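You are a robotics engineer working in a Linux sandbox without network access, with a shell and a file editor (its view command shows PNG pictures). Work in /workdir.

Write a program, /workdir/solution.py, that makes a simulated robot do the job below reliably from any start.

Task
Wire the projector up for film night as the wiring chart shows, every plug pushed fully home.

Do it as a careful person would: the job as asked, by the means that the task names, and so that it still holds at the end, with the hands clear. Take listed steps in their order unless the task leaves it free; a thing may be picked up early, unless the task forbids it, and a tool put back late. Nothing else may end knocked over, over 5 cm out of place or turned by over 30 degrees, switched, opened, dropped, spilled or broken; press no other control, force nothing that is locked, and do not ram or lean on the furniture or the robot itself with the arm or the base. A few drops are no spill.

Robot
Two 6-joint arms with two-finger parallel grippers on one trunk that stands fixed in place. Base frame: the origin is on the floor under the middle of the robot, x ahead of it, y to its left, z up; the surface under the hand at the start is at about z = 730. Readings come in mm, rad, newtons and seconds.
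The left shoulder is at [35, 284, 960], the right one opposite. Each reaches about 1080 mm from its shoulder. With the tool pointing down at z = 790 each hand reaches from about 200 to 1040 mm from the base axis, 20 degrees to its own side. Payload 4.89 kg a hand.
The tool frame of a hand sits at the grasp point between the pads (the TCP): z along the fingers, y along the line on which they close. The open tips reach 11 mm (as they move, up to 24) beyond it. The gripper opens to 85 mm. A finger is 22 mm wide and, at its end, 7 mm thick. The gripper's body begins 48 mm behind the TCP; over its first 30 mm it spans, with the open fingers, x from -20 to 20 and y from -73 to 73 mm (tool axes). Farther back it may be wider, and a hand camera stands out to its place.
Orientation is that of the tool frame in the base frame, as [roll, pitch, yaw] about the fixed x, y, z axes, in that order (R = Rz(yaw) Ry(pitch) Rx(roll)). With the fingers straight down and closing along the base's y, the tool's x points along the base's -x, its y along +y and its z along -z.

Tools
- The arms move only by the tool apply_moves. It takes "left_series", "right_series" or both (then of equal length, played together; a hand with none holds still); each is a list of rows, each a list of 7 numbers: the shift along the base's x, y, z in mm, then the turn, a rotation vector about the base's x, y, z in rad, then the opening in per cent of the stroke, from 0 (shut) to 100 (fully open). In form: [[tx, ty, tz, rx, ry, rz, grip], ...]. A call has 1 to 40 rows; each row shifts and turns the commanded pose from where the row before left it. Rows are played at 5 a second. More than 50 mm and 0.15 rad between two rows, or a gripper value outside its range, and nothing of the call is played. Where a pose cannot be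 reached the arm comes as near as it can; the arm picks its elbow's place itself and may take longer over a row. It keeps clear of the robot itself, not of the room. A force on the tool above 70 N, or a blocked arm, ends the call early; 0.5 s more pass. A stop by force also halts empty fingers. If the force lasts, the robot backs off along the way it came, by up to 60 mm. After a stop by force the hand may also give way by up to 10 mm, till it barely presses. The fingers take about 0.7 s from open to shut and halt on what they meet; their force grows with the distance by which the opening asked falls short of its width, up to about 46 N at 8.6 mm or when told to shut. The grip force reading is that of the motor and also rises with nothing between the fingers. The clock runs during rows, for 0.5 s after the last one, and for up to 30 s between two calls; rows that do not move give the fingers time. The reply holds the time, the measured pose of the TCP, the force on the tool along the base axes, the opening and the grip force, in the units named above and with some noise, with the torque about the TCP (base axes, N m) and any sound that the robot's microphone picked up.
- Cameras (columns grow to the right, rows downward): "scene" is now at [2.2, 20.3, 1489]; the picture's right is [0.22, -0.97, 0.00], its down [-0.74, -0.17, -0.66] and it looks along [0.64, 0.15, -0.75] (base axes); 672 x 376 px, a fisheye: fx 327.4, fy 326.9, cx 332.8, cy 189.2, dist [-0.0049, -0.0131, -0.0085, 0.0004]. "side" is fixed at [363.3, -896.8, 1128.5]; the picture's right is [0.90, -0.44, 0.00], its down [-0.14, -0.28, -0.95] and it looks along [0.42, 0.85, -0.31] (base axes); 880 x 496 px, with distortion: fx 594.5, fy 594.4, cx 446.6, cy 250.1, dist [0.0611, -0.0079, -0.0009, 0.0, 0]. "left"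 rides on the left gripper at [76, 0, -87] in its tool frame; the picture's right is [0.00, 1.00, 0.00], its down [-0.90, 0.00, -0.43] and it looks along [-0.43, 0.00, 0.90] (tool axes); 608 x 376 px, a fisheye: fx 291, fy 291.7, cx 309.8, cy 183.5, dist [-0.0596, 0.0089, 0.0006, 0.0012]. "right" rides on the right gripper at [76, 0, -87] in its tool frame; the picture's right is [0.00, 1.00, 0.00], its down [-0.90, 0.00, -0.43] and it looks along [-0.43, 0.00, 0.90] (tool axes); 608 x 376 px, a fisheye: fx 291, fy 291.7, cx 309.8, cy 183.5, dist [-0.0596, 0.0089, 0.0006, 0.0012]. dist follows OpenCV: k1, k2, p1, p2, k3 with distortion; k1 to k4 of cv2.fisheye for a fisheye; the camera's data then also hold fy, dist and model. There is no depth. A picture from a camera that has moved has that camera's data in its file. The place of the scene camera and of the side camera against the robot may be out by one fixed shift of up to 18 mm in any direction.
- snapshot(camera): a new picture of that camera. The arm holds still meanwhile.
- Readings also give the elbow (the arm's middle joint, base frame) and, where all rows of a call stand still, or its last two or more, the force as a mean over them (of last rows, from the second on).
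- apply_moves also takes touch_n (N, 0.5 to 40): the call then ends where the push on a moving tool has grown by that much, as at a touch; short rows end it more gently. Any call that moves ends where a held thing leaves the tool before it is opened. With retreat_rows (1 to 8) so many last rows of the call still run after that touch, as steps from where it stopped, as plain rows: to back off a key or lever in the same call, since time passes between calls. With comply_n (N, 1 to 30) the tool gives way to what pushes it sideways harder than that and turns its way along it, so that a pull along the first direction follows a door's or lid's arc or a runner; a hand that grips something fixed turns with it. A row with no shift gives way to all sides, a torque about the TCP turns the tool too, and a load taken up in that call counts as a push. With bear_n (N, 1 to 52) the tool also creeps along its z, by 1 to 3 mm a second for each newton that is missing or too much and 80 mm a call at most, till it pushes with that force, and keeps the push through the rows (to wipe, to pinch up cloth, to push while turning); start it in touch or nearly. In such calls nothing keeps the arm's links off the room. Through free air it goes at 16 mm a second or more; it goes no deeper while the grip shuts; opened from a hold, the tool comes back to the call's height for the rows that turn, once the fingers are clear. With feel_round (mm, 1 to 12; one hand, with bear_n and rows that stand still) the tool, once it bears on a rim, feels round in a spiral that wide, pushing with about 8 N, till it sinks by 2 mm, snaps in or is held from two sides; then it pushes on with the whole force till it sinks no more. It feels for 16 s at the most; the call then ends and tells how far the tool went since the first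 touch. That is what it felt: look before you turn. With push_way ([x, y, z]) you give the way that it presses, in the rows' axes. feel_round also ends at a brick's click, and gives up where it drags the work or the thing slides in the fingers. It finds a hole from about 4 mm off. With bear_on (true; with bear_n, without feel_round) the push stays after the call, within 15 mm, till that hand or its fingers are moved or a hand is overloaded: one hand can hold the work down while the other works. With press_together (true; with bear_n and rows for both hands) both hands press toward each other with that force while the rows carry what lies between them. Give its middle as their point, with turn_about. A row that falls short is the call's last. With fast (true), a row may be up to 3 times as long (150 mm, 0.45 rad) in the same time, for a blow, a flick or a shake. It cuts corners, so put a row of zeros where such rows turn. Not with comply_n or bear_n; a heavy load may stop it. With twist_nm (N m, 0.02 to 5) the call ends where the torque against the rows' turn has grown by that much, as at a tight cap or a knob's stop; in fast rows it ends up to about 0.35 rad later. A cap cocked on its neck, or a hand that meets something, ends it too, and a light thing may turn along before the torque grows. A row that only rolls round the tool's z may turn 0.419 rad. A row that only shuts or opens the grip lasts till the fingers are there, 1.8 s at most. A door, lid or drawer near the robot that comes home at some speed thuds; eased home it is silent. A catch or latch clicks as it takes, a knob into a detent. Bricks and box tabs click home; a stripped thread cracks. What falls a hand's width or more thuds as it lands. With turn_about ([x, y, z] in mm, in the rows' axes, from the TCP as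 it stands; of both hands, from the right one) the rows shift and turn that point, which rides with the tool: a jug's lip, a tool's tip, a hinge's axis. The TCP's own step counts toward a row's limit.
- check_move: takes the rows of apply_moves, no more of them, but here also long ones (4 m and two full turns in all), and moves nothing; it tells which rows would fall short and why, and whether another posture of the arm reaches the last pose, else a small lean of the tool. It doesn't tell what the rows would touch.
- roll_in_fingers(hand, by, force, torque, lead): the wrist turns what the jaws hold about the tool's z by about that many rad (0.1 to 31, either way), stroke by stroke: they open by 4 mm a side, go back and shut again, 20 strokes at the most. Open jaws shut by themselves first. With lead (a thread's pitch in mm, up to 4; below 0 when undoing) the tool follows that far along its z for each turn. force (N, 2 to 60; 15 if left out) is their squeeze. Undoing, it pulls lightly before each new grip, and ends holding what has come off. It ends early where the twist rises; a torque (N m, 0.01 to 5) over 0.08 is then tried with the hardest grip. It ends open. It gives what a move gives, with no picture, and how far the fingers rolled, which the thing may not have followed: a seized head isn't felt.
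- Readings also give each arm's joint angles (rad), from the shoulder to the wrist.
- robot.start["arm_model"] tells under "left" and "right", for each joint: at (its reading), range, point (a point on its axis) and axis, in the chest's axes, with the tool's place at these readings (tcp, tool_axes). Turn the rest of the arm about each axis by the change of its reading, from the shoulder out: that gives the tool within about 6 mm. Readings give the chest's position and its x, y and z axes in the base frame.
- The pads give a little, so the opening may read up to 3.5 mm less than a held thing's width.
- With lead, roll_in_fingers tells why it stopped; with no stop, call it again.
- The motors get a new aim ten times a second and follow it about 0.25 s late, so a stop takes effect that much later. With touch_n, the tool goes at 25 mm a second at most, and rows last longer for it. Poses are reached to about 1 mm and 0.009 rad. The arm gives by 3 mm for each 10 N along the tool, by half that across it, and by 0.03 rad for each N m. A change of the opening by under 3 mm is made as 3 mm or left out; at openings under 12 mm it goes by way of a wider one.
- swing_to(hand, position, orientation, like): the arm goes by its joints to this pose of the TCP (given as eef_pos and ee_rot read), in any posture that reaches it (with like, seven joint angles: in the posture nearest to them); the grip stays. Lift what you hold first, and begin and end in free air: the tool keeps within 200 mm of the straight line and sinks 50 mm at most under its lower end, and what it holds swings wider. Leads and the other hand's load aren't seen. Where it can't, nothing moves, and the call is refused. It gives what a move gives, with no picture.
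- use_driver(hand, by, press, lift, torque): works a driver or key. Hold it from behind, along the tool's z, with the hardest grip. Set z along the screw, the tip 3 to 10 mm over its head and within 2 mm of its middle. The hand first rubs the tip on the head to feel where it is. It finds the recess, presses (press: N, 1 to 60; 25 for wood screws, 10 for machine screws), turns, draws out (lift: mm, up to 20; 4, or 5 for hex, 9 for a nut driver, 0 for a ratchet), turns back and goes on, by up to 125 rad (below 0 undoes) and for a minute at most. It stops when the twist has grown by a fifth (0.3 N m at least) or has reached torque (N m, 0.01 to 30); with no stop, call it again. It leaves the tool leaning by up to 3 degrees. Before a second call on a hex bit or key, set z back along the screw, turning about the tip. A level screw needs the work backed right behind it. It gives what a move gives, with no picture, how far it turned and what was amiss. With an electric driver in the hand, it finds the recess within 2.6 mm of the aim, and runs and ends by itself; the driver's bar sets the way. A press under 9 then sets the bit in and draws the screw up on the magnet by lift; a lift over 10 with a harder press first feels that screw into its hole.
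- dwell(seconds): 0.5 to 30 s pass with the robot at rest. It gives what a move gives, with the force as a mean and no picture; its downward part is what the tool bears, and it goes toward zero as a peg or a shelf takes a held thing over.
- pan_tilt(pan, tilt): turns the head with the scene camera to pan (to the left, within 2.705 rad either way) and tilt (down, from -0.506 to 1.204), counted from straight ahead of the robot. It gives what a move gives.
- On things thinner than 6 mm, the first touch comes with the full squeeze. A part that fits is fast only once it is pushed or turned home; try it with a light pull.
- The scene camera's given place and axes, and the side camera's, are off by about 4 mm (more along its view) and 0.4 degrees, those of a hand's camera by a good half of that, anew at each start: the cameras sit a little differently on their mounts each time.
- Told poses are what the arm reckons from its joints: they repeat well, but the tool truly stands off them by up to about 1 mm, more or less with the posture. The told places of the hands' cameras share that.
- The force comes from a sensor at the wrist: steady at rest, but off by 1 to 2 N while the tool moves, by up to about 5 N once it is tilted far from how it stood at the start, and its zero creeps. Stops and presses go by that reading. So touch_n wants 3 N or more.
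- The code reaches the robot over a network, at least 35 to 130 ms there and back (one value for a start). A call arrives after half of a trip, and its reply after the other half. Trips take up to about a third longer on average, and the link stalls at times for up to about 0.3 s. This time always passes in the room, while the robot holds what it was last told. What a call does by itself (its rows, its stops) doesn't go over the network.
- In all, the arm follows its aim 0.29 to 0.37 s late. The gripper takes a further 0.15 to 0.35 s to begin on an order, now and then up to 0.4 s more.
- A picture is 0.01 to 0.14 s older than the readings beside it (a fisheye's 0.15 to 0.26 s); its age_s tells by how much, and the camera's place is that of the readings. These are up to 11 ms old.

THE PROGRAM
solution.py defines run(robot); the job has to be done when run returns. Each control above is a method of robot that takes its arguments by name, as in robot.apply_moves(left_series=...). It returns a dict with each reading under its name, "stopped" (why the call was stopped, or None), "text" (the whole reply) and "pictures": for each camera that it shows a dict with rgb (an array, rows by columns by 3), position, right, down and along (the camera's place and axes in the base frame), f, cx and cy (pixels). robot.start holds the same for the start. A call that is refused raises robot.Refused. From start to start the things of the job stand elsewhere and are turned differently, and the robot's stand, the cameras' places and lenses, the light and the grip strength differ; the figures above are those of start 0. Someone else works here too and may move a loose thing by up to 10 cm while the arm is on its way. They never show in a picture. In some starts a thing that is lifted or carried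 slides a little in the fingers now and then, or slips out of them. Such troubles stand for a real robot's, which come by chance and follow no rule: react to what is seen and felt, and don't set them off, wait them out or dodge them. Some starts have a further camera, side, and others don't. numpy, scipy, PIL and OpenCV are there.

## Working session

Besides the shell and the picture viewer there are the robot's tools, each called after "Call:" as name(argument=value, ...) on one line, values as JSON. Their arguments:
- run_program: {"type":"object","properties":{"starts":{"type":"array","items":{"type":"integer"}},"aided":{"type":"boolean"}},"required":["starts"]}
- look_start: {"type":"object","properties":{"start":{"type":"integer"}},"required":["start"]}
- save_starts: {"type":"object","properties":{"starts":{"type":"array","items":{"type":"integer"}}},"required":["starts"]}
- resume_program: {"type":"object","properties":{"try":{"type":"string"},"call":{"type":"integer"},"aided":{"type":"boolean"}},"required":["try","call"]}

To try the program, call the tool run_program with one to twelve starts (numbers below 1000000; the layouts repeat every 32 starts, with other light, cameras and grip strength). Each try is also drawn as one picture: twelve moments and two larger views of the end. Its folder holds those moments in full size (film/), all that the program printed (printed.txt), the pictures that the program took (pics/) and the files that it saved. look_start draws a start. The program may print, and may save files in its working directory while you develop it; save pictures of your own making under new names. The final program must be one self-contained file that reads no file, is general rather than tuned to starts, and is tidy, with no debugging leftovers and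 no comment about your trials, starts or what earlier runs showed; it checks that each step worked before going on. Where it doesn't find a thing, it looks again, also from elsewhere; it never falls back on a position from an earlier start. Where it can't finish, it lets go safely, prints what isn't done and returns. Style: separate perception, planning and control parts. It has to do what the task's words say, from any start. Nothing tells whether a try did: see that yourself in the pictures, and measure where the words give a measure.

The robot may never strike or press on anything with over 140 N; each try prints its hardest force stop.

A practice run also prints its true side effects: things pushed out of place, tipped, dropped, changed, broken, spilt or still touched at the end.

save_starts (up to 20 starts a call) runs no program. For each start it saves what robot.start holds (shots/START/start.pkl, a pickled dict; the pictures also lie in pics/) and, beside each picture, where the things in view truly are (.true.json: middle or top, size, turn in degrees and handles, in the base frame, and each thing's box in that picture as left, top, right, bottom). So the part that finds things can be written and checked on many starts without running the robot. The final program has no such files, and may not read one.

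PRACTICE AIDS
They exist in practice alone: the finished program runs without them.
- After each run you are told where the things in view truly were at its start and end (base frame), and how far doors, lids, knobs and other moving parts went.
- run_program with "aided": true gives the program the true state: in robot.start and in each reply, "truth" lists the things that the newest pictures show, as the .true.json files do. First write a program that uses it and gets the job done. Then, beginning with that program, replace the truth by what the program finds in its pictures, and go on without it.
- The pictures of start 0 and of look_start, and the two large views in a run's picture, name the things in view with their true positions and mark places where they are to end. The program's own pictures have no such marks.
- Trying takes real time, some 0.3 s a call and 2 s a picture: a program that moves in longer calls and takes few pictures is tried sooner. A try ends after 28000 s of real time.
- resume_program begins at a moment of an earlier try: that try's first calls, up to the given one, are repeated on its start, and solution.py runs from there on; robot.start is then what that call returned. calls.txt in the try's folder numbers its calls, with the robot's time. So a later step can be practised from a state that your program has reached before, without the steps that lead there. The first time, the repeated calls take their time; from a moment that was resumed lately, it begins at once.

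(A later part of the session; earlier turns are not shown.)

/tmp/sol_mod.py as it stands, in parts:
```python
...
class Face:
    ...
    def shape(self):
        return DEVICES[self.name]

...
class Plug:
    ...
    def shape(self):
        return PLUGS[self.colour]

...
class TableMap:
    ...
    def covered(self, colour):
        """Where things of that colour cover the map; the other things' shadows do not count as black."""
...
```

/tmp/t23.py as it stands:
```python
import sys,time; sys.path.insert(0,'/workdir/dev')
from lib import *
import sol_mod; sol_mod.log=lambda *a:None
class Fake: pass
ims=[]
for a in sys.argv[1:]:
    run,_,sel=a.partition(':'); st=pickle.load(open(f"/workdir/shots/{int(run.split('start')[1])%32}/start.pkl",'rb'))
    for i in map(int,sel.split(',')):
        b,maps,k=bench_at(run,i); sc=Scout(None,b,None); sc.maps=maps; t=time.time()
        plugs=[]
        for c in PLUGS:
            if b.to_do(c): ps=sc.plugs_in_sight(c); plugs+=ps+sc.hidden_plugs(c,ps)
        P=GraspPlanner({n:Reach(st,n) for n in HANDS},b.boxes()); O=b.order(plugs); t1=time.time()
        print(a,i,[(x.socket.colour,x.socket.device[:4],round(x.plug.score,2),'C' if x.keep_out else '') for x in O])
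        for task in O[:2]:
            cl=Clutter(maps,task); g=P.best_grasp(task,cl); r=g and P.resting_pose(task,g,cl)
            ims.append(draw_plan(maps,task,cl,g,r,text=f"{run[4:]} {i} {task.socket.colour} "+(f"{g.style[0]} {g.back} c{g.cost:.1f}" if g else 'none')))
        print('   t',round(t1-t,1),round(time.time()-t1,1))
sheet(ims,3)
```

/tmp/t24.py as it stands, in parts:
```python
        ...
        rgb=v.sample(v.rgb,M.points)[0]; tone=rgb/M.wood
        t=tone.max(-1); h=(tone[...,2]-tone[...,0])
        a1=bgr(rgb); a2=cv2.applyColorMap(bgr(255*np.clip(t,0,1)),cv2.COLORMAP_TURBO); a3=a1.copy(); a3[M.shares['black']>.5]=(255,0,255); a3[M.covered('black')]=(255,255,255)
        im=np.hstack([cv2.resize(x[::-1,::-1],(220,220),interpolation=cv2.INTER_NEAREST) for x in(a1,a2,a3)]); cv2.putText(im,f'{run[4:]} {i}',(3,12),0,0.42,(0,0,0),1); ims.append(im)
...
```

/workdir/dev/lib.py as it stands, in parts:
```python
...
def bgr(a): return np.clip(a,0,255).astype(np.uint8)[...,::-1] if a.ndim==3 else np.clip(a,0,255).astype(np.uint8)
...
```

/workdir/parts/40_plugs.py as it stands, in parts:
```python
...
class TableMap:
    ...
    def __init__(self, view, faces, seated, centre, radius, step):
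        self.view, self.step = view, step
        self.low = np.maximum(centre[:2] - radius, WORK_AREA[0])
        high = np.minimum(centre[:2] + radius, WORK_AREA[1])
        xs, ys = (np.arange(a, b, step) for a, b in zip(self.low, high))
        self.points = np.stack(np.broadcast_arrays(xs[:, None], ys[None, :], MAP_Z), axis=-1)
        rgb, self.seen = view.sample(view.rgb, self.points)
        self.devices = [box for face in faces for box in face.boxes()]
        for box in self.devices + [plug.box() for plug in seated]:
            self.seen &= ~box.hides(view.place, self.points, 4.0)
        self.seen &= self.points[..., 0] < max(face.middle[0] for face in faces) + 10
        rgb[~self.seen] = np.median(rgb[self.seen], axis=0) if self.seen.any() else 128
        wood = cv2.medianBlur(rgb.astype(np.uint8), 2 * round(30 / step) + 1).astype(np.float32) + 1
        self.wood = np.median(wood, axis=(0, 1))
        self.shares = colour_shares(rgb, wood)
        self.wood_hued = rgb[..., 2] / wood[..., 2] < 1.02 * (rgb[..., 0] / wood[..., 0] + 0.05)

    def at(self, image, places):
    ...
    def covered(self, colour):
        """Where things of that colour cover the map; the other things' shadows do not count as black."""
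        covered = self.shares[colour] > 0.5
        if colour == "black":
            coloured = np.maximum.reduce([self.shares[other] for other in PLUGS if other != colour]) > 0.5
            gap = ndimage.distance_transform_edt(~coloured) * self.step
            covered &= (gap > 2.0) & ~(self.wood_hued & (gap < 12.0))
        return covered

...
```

View /workdir/view/a.png

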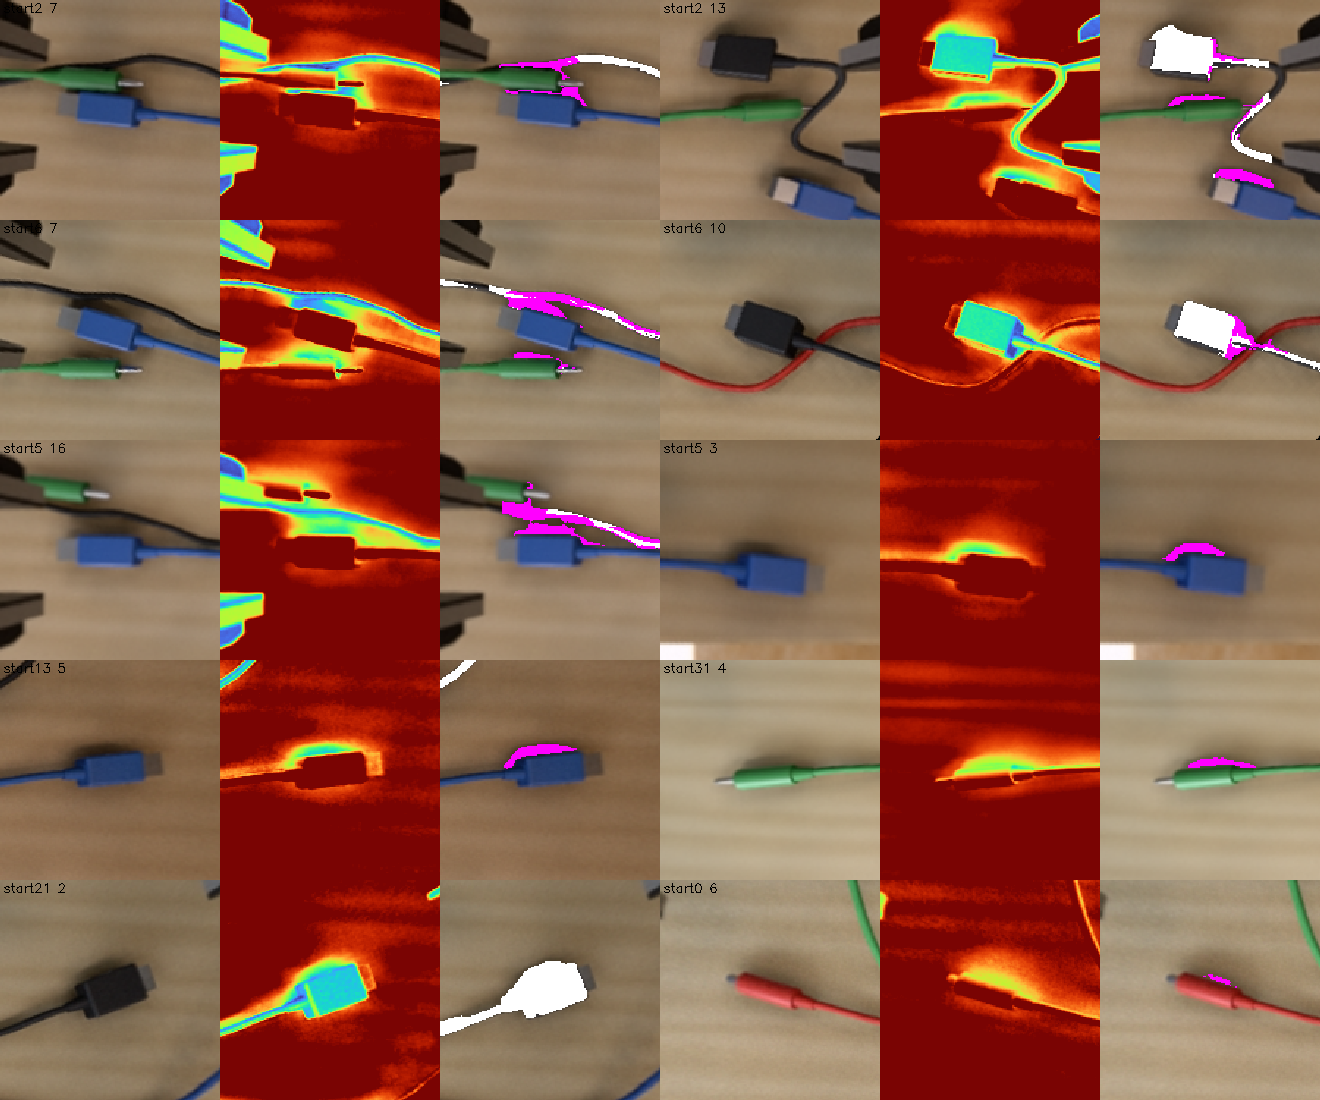

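```bash
cd /workdir; python - <<'E'
s=open('/tmp/t24.py').read()
s=s.replace("t=tone.max(-1); h=(tone[...,2]-tone[...,0])","t=2*tone[...,0]; h=(tone[...,2]+.02)/(tone[...,0]+.02)")
s=s.replace("a3=a1.copy(); a3[M.shares['black']>.5]=(255,0,255); a3[M.covered('black')]=(255,255,255)","a3=cv2.applyColorMap(bgr(255*np.clip(h-0.6,0,1)),cv2.COLORMAP_TURBO)")
open('/tmp/t25.py','w').write(s)
E
python /tmp/t25.py 010_start2:7,13 010_start6:7,10 010_start5:16,3 010_start13:5 010_start21:2
```

```text
(no output)
```

View /workdir/view/a.png

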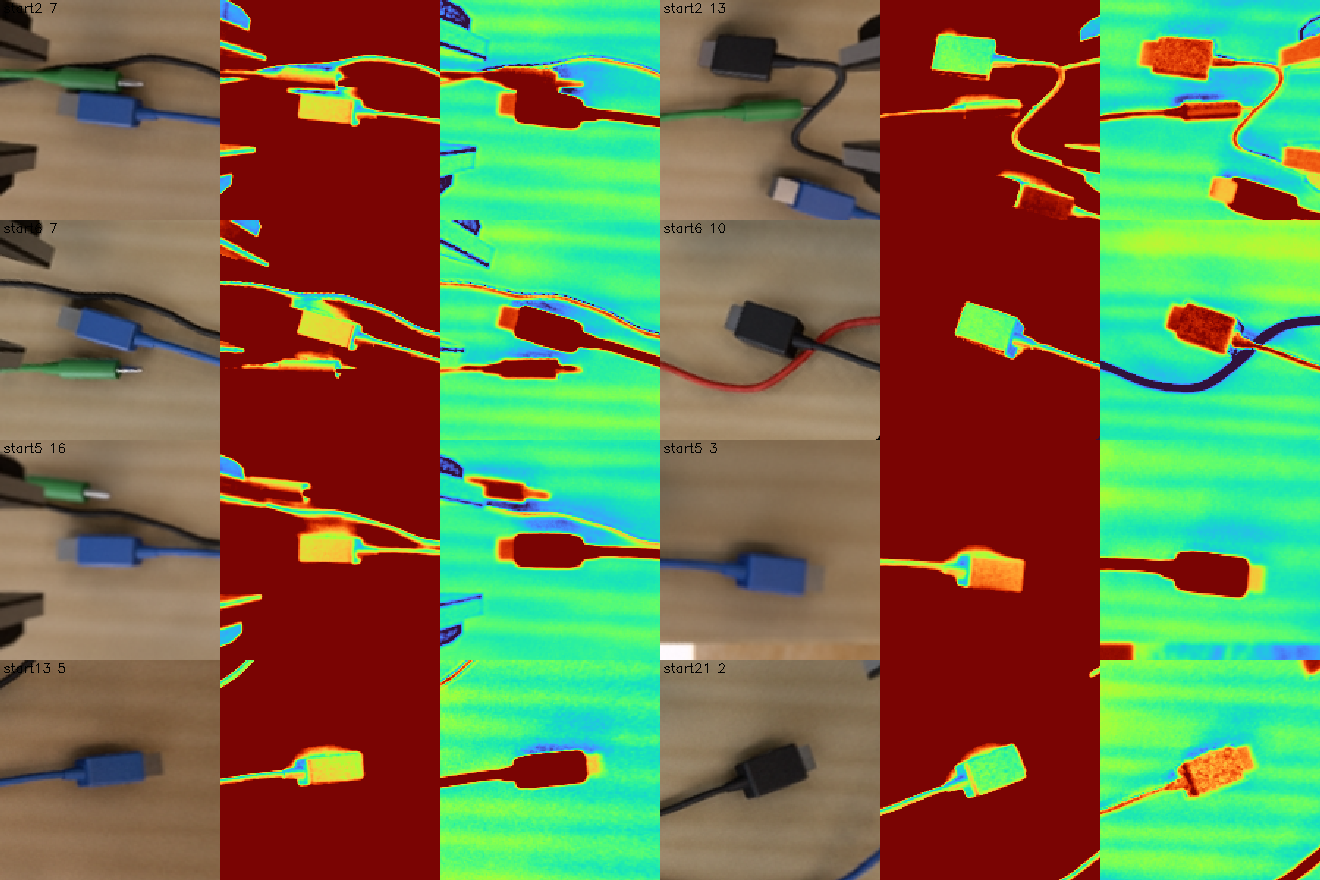

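```bash
cd /workdir; python - <<'E'
def sub(f,a,b):
    s=open(f).read(); assert a in s,(f,a); open(f,'w').write(s.replace(a,b))
f='parts/40_plugs.py'
sub(f,'''        self.wood_hued = rgb[..., 2] / wood[..., 2] < 1.02 * (rgb[..., 0] / wood[..., 0] + 0.05)
''','''        red, _, blue = np.moveaxis(rgb / wood, -1, 0)
        self.like_wood = (red > 0.31) & (blue < 1.1 * red)
''')
sub(f,'''            gap = ndimage.distance_transform_edt(~coloured) * self.step
            covered &= (gap > 2.0) & ~(self.wood_hued & (gap < 12.0))
''','''            covered &= ~self.like_wood & (ndimage.distance_transform_edt(~coloured) * self.step > 1.7)
''')
sub(f,"the other things' shadows do not count as black","shadows and the other things' rims do not count as black")
E
python /tmp/t24.py 010_start2:7,13 010_start6:7,10 010_start5:16,3 010_start13:5 010_start21:2; cp view/a.png view/b.png; python /tmp/t23.py 010_start6:7 010_start13:4 010_start31:4 >/dev/null; python -c "
import cv2,numpy as np
a=cv2.imread('view/a.png');b=cv2.imread('view/b.png');cv2.imwrite('view/a.png',np.vstack([cv2.resize(b,(a.shape[1],600)),a]))"
```

```text
(no output)
```

View /workdir/view/a.png

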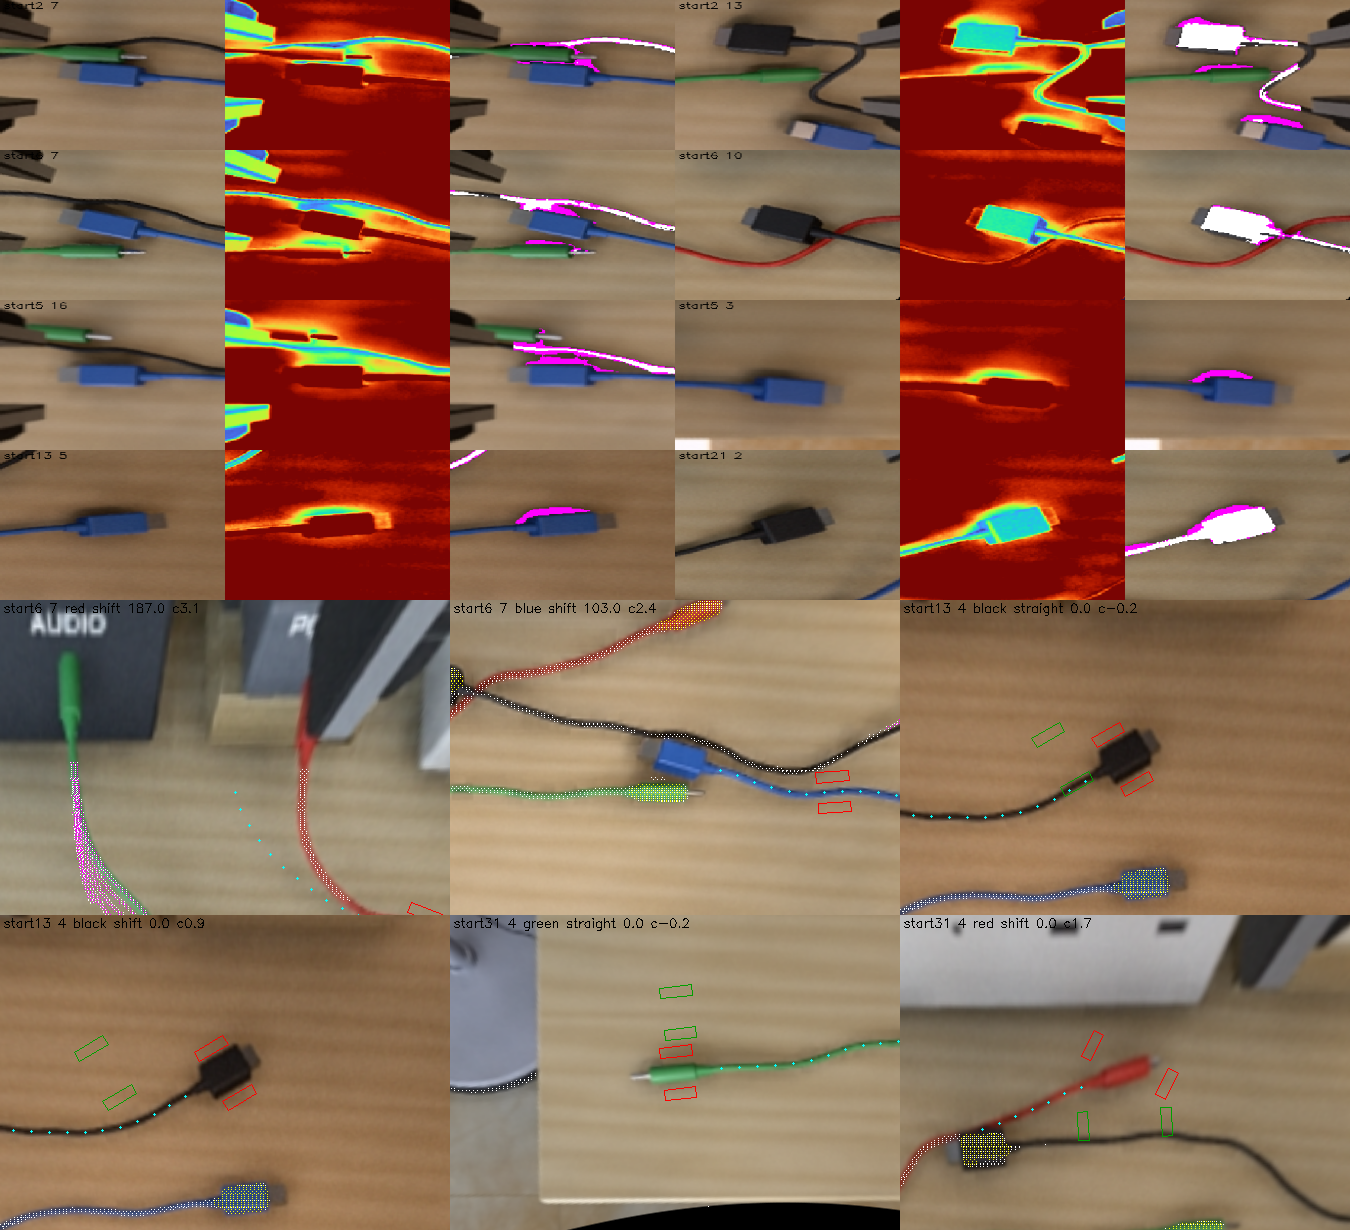

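```bash
cd /workdir; ls; ls parts dev runs | head -100; wc -l parts/*
```

```text
__pycache__
dev
parts
pics
runs
shots
solution.py
start0
view
dev:
base.py
build.sh
cam.py
ev.sh
harness.py
lib.py
mont.py
pano.py
show.sh
trace.py
truth.py
vw.py

parts:
10_model.py
20_cameras.py
30_sockets.py
40_plugs.py
45_chart.py
50_reach.py
60_grasps.py
65_order.py
70_control.py
72_mover.py
75_insertion.py
78_scout.py
80_job.py

runs:
003_start0
004_start0
005_start0
006_start0
007_start0
008_start1
008_start11
008_start19
008_start21
008_start23
008_start26
008_start28
008_start3
008_start30
008_start31
008_start5
008_start8
009_start0
009_start11
009_start14
009_start2
009_start20
009_start31
009_start4
009_start6
010_start0
010_start13
010_start2
010_start21
010_start31
010_start4
010_start5
010_start6
  262 parts/10_model.py
   75 parts/20_cameras.py
  170 parts/30_sockets.py
  155 parts/40_plugs.py
   69 parts/45_chart.py
   40 parts/50_reach.py
  260 parts/60_grasps.py
  123 parts/65_order.py
  135 parts/70_control.py
  126 parts/72_mover.py
  115 parts/75_insertion.py
  167 parts/78_scout.py
  119 parts/80_job.py
 1816 total
```

```bash
cd /workdir; cat parts/10_model.py parts/20_cameras.py
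```

```text
"""Wires the projector up as the wiring chart shows.

Lengths are in mm, forces in N and angles in rad; places are in the robot's base frame.
A heading is an angle about the upright axis, counted from the base's x.
"""
from collections import Counter, defaultdict
from dataclasses import dataclass, replace
from functools import lru_cache
from itertools import permutations, product

import cv2
import numpy as np
from scipy import ndimage
from scipy.optimize import least_squares
from scipy.spatial import cKDTree
from scipy.spatial.transform import Rotation

# =============================================================================
# What the things and the robot look like
# =============================================================================

HANDS = ("left", "right")
UP = np.array([0.0, 0.0, 1.0])
TABLE_Z, TABLE_EDGE_X = 730.0, 585.0


@dataclass(frozen=True)
class PlugShape:
    """A plug in its own frame: the origin in the middle of its body, x toward the pin."""
    width: float
    height: float
    pin: float
    round: bool
    socket: str


PLUGS = {
    "red": PlugShape(12.0, 12.0, 10.0, True, "POWER"),
    "green": PlugShape(11.0, 11.0, 14.0, True, "AUDIO"),
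    "black": PlugShape(21.0, 12.0, 9.0, False, "VIDEO"),
    "blue": PlugShape(16.0, 14.0, 13.0, False, "LAN"),
}
HALF_BODY = 15.0
BOOT_END = -25.0
LEAD_WIDTH = 3.4
# A seated plug's lead comes down to the table ARCH_LENGTH behind it and turns back at LOOP_DEPTH.
ARCH_LENGTH, LOOP_DEPTH = 160.0, 200.0


@dataclass(frozen=True)
class DeviceShape:
    """A device seen from its front. Sockets are given by their place to the right of the middle."""
    sockets: tuple
    light_print: bool
    width: float
    depth: float
    height: float
    plinth: bool


DEVICES = {
    "PROJECTOR": DeviceShape((("POWER", -90.0), ("AUDIO", -30.0), ("VIDEO 1", 30.0), ("VIDEO 2", 90.0)),
                             False, 250, 171, 93, False),
    "LOUDSPEAKER": DeviceShape((("AUDIO", 0.0),), True, 110, 159, 153, False),
    "POWER SUPPLY": DeviceShape((("POWER", 0.0),), True, 74, 135, 80, True),
    "MODEM": DeviceShape((("LAN", -26.0), ("WAN", 26.0)), False, 106, 125, 79, True),
    "MEDIA PLAYER": DeviceShape((("VIDEO", -28.0), ("LAN", 28.0)), True, 112, 120, 77, True),
}
SOCKET_HEIGHT = 52.0
PLINTH_HEIGHT, PLINTH_SIDE, PLINTH_FRONT = 34.0, 12.0, 5.0
SOCKET_HOLES = {"POWER": (5.8, 5.8), "AUDIO": (3.9, 3.9), "VIDEO": (14.3, 4.9),
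                "LAN": (12.1, 8.5), "WAN": (12.1, 8.5)}
SOCKET_RIM = 1.0
LABEL_EM, LABEL_RISE = 12.2, 17.5

# Bold sans capitals: the advance and the strokes' corners, in hundredths of an em.
GLYPHS = {
    "A": (72, "8,-3 35,69 37,69 64,-3; 19,23 53,23"),
    "C": (72, "63,52 54,62 39,65 23,61 13,48 11,34 13,21 23,8 39,4 54,8 64,19"),
    "D": (72, "14,-3 14,72; 14,63 36,63 51,58 59,47 61,34 59,22 51,10 37,6 14,6"),
    "E": (67, "14,-3 14,72; 14,63 56,63; 14,35 53,35; 14,6 58,6"),
    "I": (28, "14,-3 14,72"),
    "J": (56, "22,63 41,63; 41,72 41,20 37,8 26,4 15,8 9,17"),
    "K": (72, "14,-3 14,72; 62,72 16,29; 34,42 66,-3"),
    "L": (61, "14,-3 14,72; 14,6 53,6"),
    "M": (83, "13,-3 13,69 17,69 41,2 43,2 67,69 70,69 70,-3"),
    "N": (72, "13,-3 13,69 16,69 56,0 59,0 59,72"),
    "O": (78, "39,65 23,61 14,50 11,34 14,19 23,8 39,4 55,8 64,19 67,34 64,50 55,61 39,65"),
    "P": (67, "14,-3 14,72; 14,63 40,63 52,58 56,47 52,35 40,30 14,30"),
    "R": (72, "14,-3 14,72; 14,63 44,63 56,58 60,48 56,37 44,32 14,32; 42,32 63,-3"),
    "S": (67, "54,54 47,62 33,65 19,62 13,51 19,41 47,31 56,20 50,8 34,4 18,7 10,17"),
    "T": (61, "6,63 55,63; 30,63 30,-3"),
    "U": (72, "13,72 13,25 18,10 36,4 53,10 59,25 59,72"),
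    "V": (67, "7,72 32,0 35,0 60,72"),
    "W": (94, "7,72 24,0 27,0 46,69 48,69 67,0 70,0 87,72"),
    "Y": (67, "8,72 33,28 59,72; 33,28 33,-3"),
    "1": (56, "11,51 29,64; 30,72 30,-3; 11,5 48,5"),
    "2": (56, "11,52 17,62 28,65 40,61 44,51 38,38 18,22 10,8; 9,6 47,6"),
    " ": (28, ""),
}
CAP_HEIGHT, STROKE = 69, 14

FINGER_WIDTH, FINGER_THICKNESS, FINGER_REACH, FULL_OPENING = 22.0, 7.0, 24.0, 85.0
CAMERA_IN_TOOL = np.array([76.0, 0.0, -87.0])
CAMERA_TILT = np.radians(25.5)


# =============================================================================
# Geometry
# =============================================================================

def ahead(heading):
    return np.array([np.cos(heading), np.sin(heading), 0.0])


def rightward(heading):
    return np.array([np.sin(heading), -np.cos(heading), 0.0])


def heading_of(vector):
    return np.arctan2(vector[1], vector[0])


def wrapped(angle):
    return (angle + np.pi) % (2 * np.pi) - np.pi


def turned(heading, pitch=0.0):
    """The frame whose x points along the heading, raised by pitch."""
    return Rotation.from_euler("yz", [-pitch, heading]).as_matrix()


def tool_axes(heading, lean):
    """Fingers down and leaning toward the heading, with the camera behind them."""
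    return turned(heading, lean) @ np.diag([-1.0, 1.0, -1.0])


def grid(centre, right, down, width, height, step):
    """Points of a flat patch, as rows by columns by 3."""
    across, along = ((np.arange(n) - (n - 1) / 2) * step
                     for n in (round(width / step), round(height / step)))
    return centre + across[None, :, None] * right + along[:, None, None] * down


def ramp(value, none, full):
    return np.clip((value - none) / (full - none), 0.0, 1.0)


@dataclass(frozen=True)
class Pose:
    """Where a hand's grasp point is, which way the hand faces and how far its fingers lean that way."""
    place: np.ndarray
    heading: float
    lean: float

    @property
    def axes(self):
        return tool_axes(self.heading, self.lean)

    def shifted(self, shift):
        return replace(self, place=self.place + shift)

    def toward(self, other, part):
        return Pose(self.place + part * (other.place - self.place),
                    self.heading + part * (other.heading - self.heading),
                    self.lean + part * (other.lean - self.lean))


def pose_of(place, axes):
    heading = wrapped(heading_of(axes[:, 1]) - np.pi / 2)
    return Pose(place, heading, np.arctan2(axes[:, 2] @ ahead(heading), -axes[2, 2]))


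@dataclass(frozen=True)
class Box:
    """An upright box, between two corners in the frame of an origin and a heading."""
    origin: np.ndarray
    heading: float
    low: tuple
    high: tuple

    def local(self, points):
        return (points - self.origin) @ turned(self.heading)

    def distance(self, points):
        local = self.local(points)
        beyond = np.maximum(np.array(self.low) - local, local - np.array(self.high))
        return np.linalg.norm(np.maximum(beyond, 0), axis=-1) + np.minimum(beyond.max(axis=-1), 0)

    def hides(self, eye, points, margin):
        start = self.local(eye)
        way = self.local(points) - start + 1e-9
        first, second = (np.array(self.low) - margin - start) / way, (np.array(self.high) + margin - start) / way
        enters, leaves = np.minimum(first, second).max(axis=-1), np.maximum(first, second).min(axis=-1)
        return (enters < leaves) & (enters < 1) & (leaves > 0)


@dataclass
class Face:
    """A device's front: its middle at socket height, the heading into it, and the sockets that have a plug."""
    name: str
    middle: np.ndarray
    heading: float
    score: float = 0.0
    taken: frozenset = frozenset()

    @property
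    def shape(self):
        return DEVICES[self.name]

    def point(self, right, up=0.0):
        return self.middle + right * rightward(self.heading) + up * UP

    def seated(self, label, colour):
        """The plug as it sits home in that socket."""
        middle = self.point(dict(self.shape.sockets)[label]) - HALF_BODY * ahead(self.heading)
        return Plug(colour, np.array([*middle[:2], TABLE_Z + SOCKET_HEIGHT]), self.heading)

    def boxes(self):
        shape, foot = self.shape, np.array([*self.middle[:2], TABLE_Z])
        half = shape.width / 2
        boxes = [Box(foot, self.heading, (0, -half, -10), (shape.depth, half, shape.height))]
        if shape.plinth:
            half += PLINTH_SIDE
            boxes.append(Box(foot, self.heading, (-PLINTH_FRONT, -half, -10), (shape.depth, half, PLINTH_HEIGHT)))
        return boxes


@dataclass(eq=False)
class Plug:
    """The score tells how plainly a loose plug was seen; lead holds points of its lead, from the plug on."""
    colour: str
    middle: np.ndarray
    heading: float
    score: float = 0.0
    lead: tuple = ()

    @property
    def shape(self):
        return PLUGS[self.colour]

    def point(self, along):
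        return self.middle + along * ahead(self.heading)

    def is_near(self, other, distance):
        return self.colour == other.colour and np.linalg.norm((self.middle - other.middle)[:2]) < distance

    def box(self):
        across, up = self.shape.width / 2, self.shape.height / 2
        return Box(self.middle, self.heading, (BOOT_END, -across, -up), (HALF_BODY + self.shape.pin, across, up))


@dataclass(frozen=True)
class Socket:
    """A socket that the chart names, and the colour of the lead that goes into it."""
    device: str
    label: str
    colour: str

    def __str__(self):
        return f"{self.colour} lead into {self.device} {self.label}"


# =============================================================================
# Perception: pictures
# =============================================================================

class View:
    """A picture of a hand's fisheye camera, whose mount is off by a shift and a turn."""

    def __init__(self, picture, opening, mount=np.zeros(6)):
        self.rgb = np.asarray(picture["rgb"], np.float32)
        self.grey = self.rgb.mean(axis=2)
        self.focus = np.array([picture["f"], picture["fy"]], float)
        self.centre = np.array([picture["cx"], picture["cy"]], float)
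        self.lens = np.array(picture["dist"][:4], float)
        u, _, v = np.linalg.svd(np.array([picture[k] for k in ("right", "down", "along")], float))
        self.told_axes = u @ v
        self.told_place = np.array(picture["position"], float)
        self.clear = self._clear_of_gripper(opening)
        self.set_mount(mount)

    def set_mount(self, mount):
        self.place = self.told_place + mount[:3] @ self.told_axes
        self.axes = Rotation.from_rotvec(mount[3:]).as_matrix() @ self.told_axes

    def _clear_of_gripper(self, opening):
        rows, columns = np.indices(self.grey.shape)
        aside, below = np.abs(columns - self.centre[0]), rows - self.centre[1]
        inner = 1.15 * opening - 18
        tip = 22 + 10 * (opening / FULL_OPENING) ** 2
        finger = (below > tip) & (aside > inner) & (aside < inner + 52 + 0.5 * (below - tip))
        links = (below > 78) & (aside > inner) & (aside < inner + 150 + 1.2 * (below - 78))
        return ~(finger | links | (below > 155) | (np.hypot(aside, below) > 292))

    def project(self, points):
        local = (points - self.place) @ self.axes.T
        radius = np.hypot(local[..., 0], local[..., 1]) + 1e-9
        angle = np.arctan2(radius, local[..., 2])
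        bent = angle * np.polyval([*self.lens[::-1], 1.0], np.minimum(angle, 1.4) ** 2)
        return local[..., :2] * (bent / radius)[..., None] * self.focus + self.centre

    def sample(self, image, points):
        """The image's values at the points, and whether each of them is in view."""
        pixels = self.project(points).astype(np.float32)
        seen = cv2.remap(self.clear.astype(np.uint8), pixels, None, cv2.INTER_NEAREST) > 0
        return cv2.remap(image, pixels, None, cv2.INTER_LINEAR), seen


def best_match(image, template):
    """The template's best correlation, and where: from the image's middle, in pixels."""
    scores = cv2.matchTemplate(image, template, cv2.TM_CCOEFF_NORMED)
    row, column = np.unravel_index(np.argmax(scores), scores.shape)

    def vertex(line, k):
        if not 0 < k < len(line) - 1:
            return k
        return k + 0.5 * (line[k + 1] - line[k - 1]) / (2 * line[k] - line[k + 1] - line[k - 1] + 1e-9)

    place = np.array([vertex(scores[row], column), vertex(scores[:, column], row)])
    return scores[row, column], place - (np.array(scores.shape[::-1]) - 1) / 2


@lru_cache(maxsize=None)
def lettering(text, stroke=STROKE):
    """The text's ink at 100 pixels an em."""
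    ink = np.zeros((CAP_HEIGHT + 1, sum(GLYPHS[letter][0] for letter in text)), np.uint8)
    left = 0
    for letter in text:
        advance, strokes = GLYPHS[letter]
        for line in filter(None, strokes.split(";")):
            corners = np.array([corner.split(",") for corner in line.split()], int)
            corners = (corners * [1, -1] + [left, CAP_HEIGHT]).astype(np.int32)
            cv2.polylines(ink, [corners], False, 1, stroke - 1)
        left += advance
    return ink.astype(np.float32)
```

```bash
cd /workdir; cat parts/40_plugs.py
```

```text
# =============================================================================
# Perception: plugs and leads on the table
# =============================================================================

WORK_AREA = (np.array([TABLE_EDGE_X, -700.0]), np.array([1000.0, 560.0]))
MAP_Z = TABLE_Z + 6.0
LEAD_STEP, LEAD_NEAR_PLUG = 6.0, 260.0


def colour_shares(rgb, wood):
    """For each lead's colour, how much each pixel looks like it, from 0 to 1."""
    tone = rgb / wood
    red, green, blue = np.moveaxis(tone / (tone.mean(axis=-1, keepdims=True) + 0.08), -1, 0)
    hues = {"red": ramp(red - green, 0.1, 0.65),
            "green": ramp(green - np.maximum(red, blue), 0.02, 0.3),
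            "blue": ramp(blue - green, 0.3, 0.75)}
    darkness = ramp(tone.min(axis=-1), 0.85, 0.4)
    shares = {colour: np.maximum(hue, ramp(hue, 0.1, 0.5) * darkness) for colour, hue in hues.items()}
    shares["black"] = ramp(tone.max(axis=-1), 0.75, 0.45) * ramp(np.maximum.reduce(list(hues.values())), 0.7, 0.3)
    return {colour: share.astype(np.float32) for colour, share in shares.items()}


class TableMap:
    """What one view shows of the table round a centre, as seen from straight above."""

    def __init__(self, view, faces, seated, centre, radius, step):
        self.view, self.step = view, step
        self.low = np.maximum(centre[:2] - radius, WORK_AREA[0])
        high = np.minimum(centre[:2] + radius, WORK_AREA[1])
        xs, ys = (np.arange(a, b, step) for a, b in zip(self.low, high))
        self.points = np.stack(np.broadcast_arrays(xs[:, None], ys[None, :], MAP_Z), axis=-1)
        rgb, self.seen = view.sample(view.rgb, self.points)
        self.devices = [box for face in faces for box in face.boxes()]
        for box in self.devices + [plug.box() for plug in seated]:
            self.seen &= ~box.hides(view.place, self.points, 4.0)
        self.seen &= self.points[..., 0] < max(face.middle[0] for face in faces) + 10
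        rgb[~self.seen] = np.median(rgb[self.seen], axis=0) if self.seen.any() else 128
        wood = cv2.medianBlur(rgb.astype(np.uint8), 2 * round(30 / step) + 1).astype(np.float32) + 1
        self.wood = np.median(wood, axis=(0, 1))
        self.shares = colour_shares(rgb, wood)
        red, _, blue = np.moveaxis(rgb / wood, -1, 0)
        self.like_wood = (red > 0.31) & (blue < 1.1 * red)

    def at(self, image, places):
        cells = np.moveaxis((places[..., :2] - self.low) / self.step, -1, 0)
        return ndimage.map_coordinates(image, cells, order=1, output=np.float32)

    def _probes(self, shape, middle, heading):
        """Places that a plug lying so would cover or leave bare, with weights that add up to its score."""
        slant = np.abs((middle - self.view.place) @ turned(heading))
        slant = slant / slant[2]
        length = HALF_BODY + shape.height / 2 * slant[0] * (0.7 if shape.round else 1.0)
        width = shape.width / 2 * np.hypot(1, slant[1]) if shape.round else (shape.width + shape.height * slant[1]) / 2
        lengthwise, crosswise = np.linspace(-0.8, 0.8, 7) * length, np.linspace(-0.6, 0.6, 3) * width
        nose = length + 2.5 if shape.round else length + shape.pin + 2.5
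        groups = [
            (0.55, [(x, y) for x in lengthwise for y in (1.5 - width, 0, width - 1.5)]),
            (0.20, [(x, y) for x in (2 - length, length - 2) for y in crosswise]),
            (0.25, [(BOOT_END - x, 0) for x in (-3, 0, 3, 6, 9)]),
            (-0.50, [(x, y) for x in lengthwise for y in (-width - 2, width + 2)]),
            (-0.25, [(nose, y) for y in crosswise]),
            (-1.00, [(nose + 5, y) for y in np.arange(-10, 11, 2.5)]),
            (-0.25, [(-length - x, y * max(width - 1.5, 5.5)) for x in (2.5, 5, 9) for y in (-1, 1)]),
        ]
        offsets = np.array([place for _, places in groups for place in places])
        weights = np.array([weight / len(places) for weight, places in groups for _ in places])
        return offsets @ turned(heading)[:2, :2].T, weights

    def _best_pose(self, colour, middle, headings, reach, step):
        line = np.arange(-reach, reach + step / 2, step)
        middles = middle[:2] + np.stack(np.meshgrid(line, line), axis=-1).reshape(-1, 2)
        best = None
        for heading in headings:
            offsets, weights = self._probes(PLUGS[colour], middle, heading)
            scores = self.at(self.shares[colour], middles[:, None] + offsets) @ weights
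            if best is None or scores.max() > best.score:
                place = np.array([*middles[np.argmax(scores)], TABLE_Z + PLUGS[colour].height / 2])
                best = Plug(colour, place, wrapped(heading), score=float(scores.max()))
        return best

    def plugs(self, colour):
        """The loose plugs of that colour, the clearest first."""
        bulk = cv2.GaussianBlur(self.shares[colour], (0, 0), 4.5 / self.step)
        peaks = (bulk == ndimage.maximum_filter(bulk, round(24 / self.step))) & (bulk > 0.4)
        found = []
        for peak in self.points[peaks][np.argsort(-bulk[peaks])[:6]]:
            plug = self._best_pose(colour, peak, np.radians(np.arange(0, 360, 10)), 10.0, 2.0)
            plug = self._best_pose(colour, plug.middle, plug.heading + np.radians(np.arange(-8, 9, 2)), 2.5, 0.5)
            nose = np.array([plug.point(along) for along in (18, 22, 26, 30)])
            unseen = 1 - self.at(self.seen.astype(np.float32), nose).mean()
            lead = follow_lead([self], colour, plug.point(BOOT_END), plug.heading + np.pi, LEAD_NEAR_PLUG)
            found.append(replace(plug, score=plug.score - 0.25 * unseen, lead=lead))
        return distinct(found)

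    def shows_seated(self, plug):
        """How plainly the view shows the lead behind a seated plug, from 0 to 1; None if that place is hidden."""
        points = grid(plug.point(BOOT_END - 10), rightward(plug.heading), ahead(plug.heading), 20, 20, 1.0)
        rgb, seen = self.view.sample(self.view.rgb, points)
        if not seen.all() or any(box.hides(self.view.place, points, 2.0).any() for box in self.devices):
            return None
        return float(colour_shares(rgb, self.wood)[plug.colour].max(axis=1).mean())

    def covered(self, colour):
        """Where things of that colour cover the map; shadows and the other things' rims do not count as black."""
        covered = self.shares[colour] > 0.5
        if colour == "black":
            coloured = np.maximum.reduce([self.shares[other] for other in PLUGS if other != colour]) > 0.5
            covered &= ~self.like_wood & (ndimage.distance_transform_edt(~coloured) * self.step > 1.7)
        return covered

    def raised(self, points, height):
        """Where things that show at those points of the map are, if they hang so high above it."""
        return points + (self.view.place - points) * height / (self.view.place[2] - MAP_Z)


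def follow_lead(maps, colour, place, heading, length):
    """Points of a lead, followed from a place on for that length at most."""
    points = []
    while LEAD_STEP * len(points) < length:
        headings = heading + np.radians(np.arange(-40, 41, 5))
        ways = np.stack([np.cos(headings), np.sin(headings), 0 * headings], axis=-1)
        rays = place + ways[:, None] * np.arange(3.0, 16.0, 3.0)[:, None]
        shown = np.max([table.at(table.shares[colour], rays).mean(axis=1) for table in maps], axis=0)
        scores = shown - 0.1 * np.abs(headings - heading)
        if scores.max() < 0.25:
            break
        place, heading = place + LEAD_STEP * ways[np.argmax(scores)], headings[np.argmax(scores)]
        points.append(place)
    return tuple(points)


def lead_ends(maps, colour):
    """Stand-ins for plugs, with no score, at both ends of the longest stretch of that lead in sight."""
    seeds = np.vstack([table.points[table.covered(colour)] for table in maps])
    around = np.radians(np.arange(0, 180, 10))
    rays = np.array([np.outer(np.arange(-12, 13, 3), ahead(heading)) for heading in around])
    longest = ()
    for seed in seeds[::len(seeds) // 16 + 1]:
        shown = np.max([table.at(table.shares[colour], seed + rays).mean(axis=1) for table in maps], axis=0)
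        back, forth = (follow_lead(maps, colour, seed, around[np.argmax(shown)] + turn, 500) for turn in (np.pi, 0))
        longest = max(longest, (*back[::-1], seed, *forth), key=len)
    if len(longest) < 12:
        return []
    return [Plug(colour, lead[0], heading_of(lead[0] - lead[4]), lead=lead[4:4 + round(LEAD_NEAR_PLUG / LEAD_STEP)])
            for lead in (longest, longest[::-1])]


def distinct(plugs, least=0.5):
    """Of plugs that were found at the same place, the clearest."""
    kept = []
    for plug in sorted(plugs, key=lambda p: -p.score):
        if plug.score > least and not any(plug.is_near(other, 15) for other in kept):
            kept.append(plug)
    return kept
```

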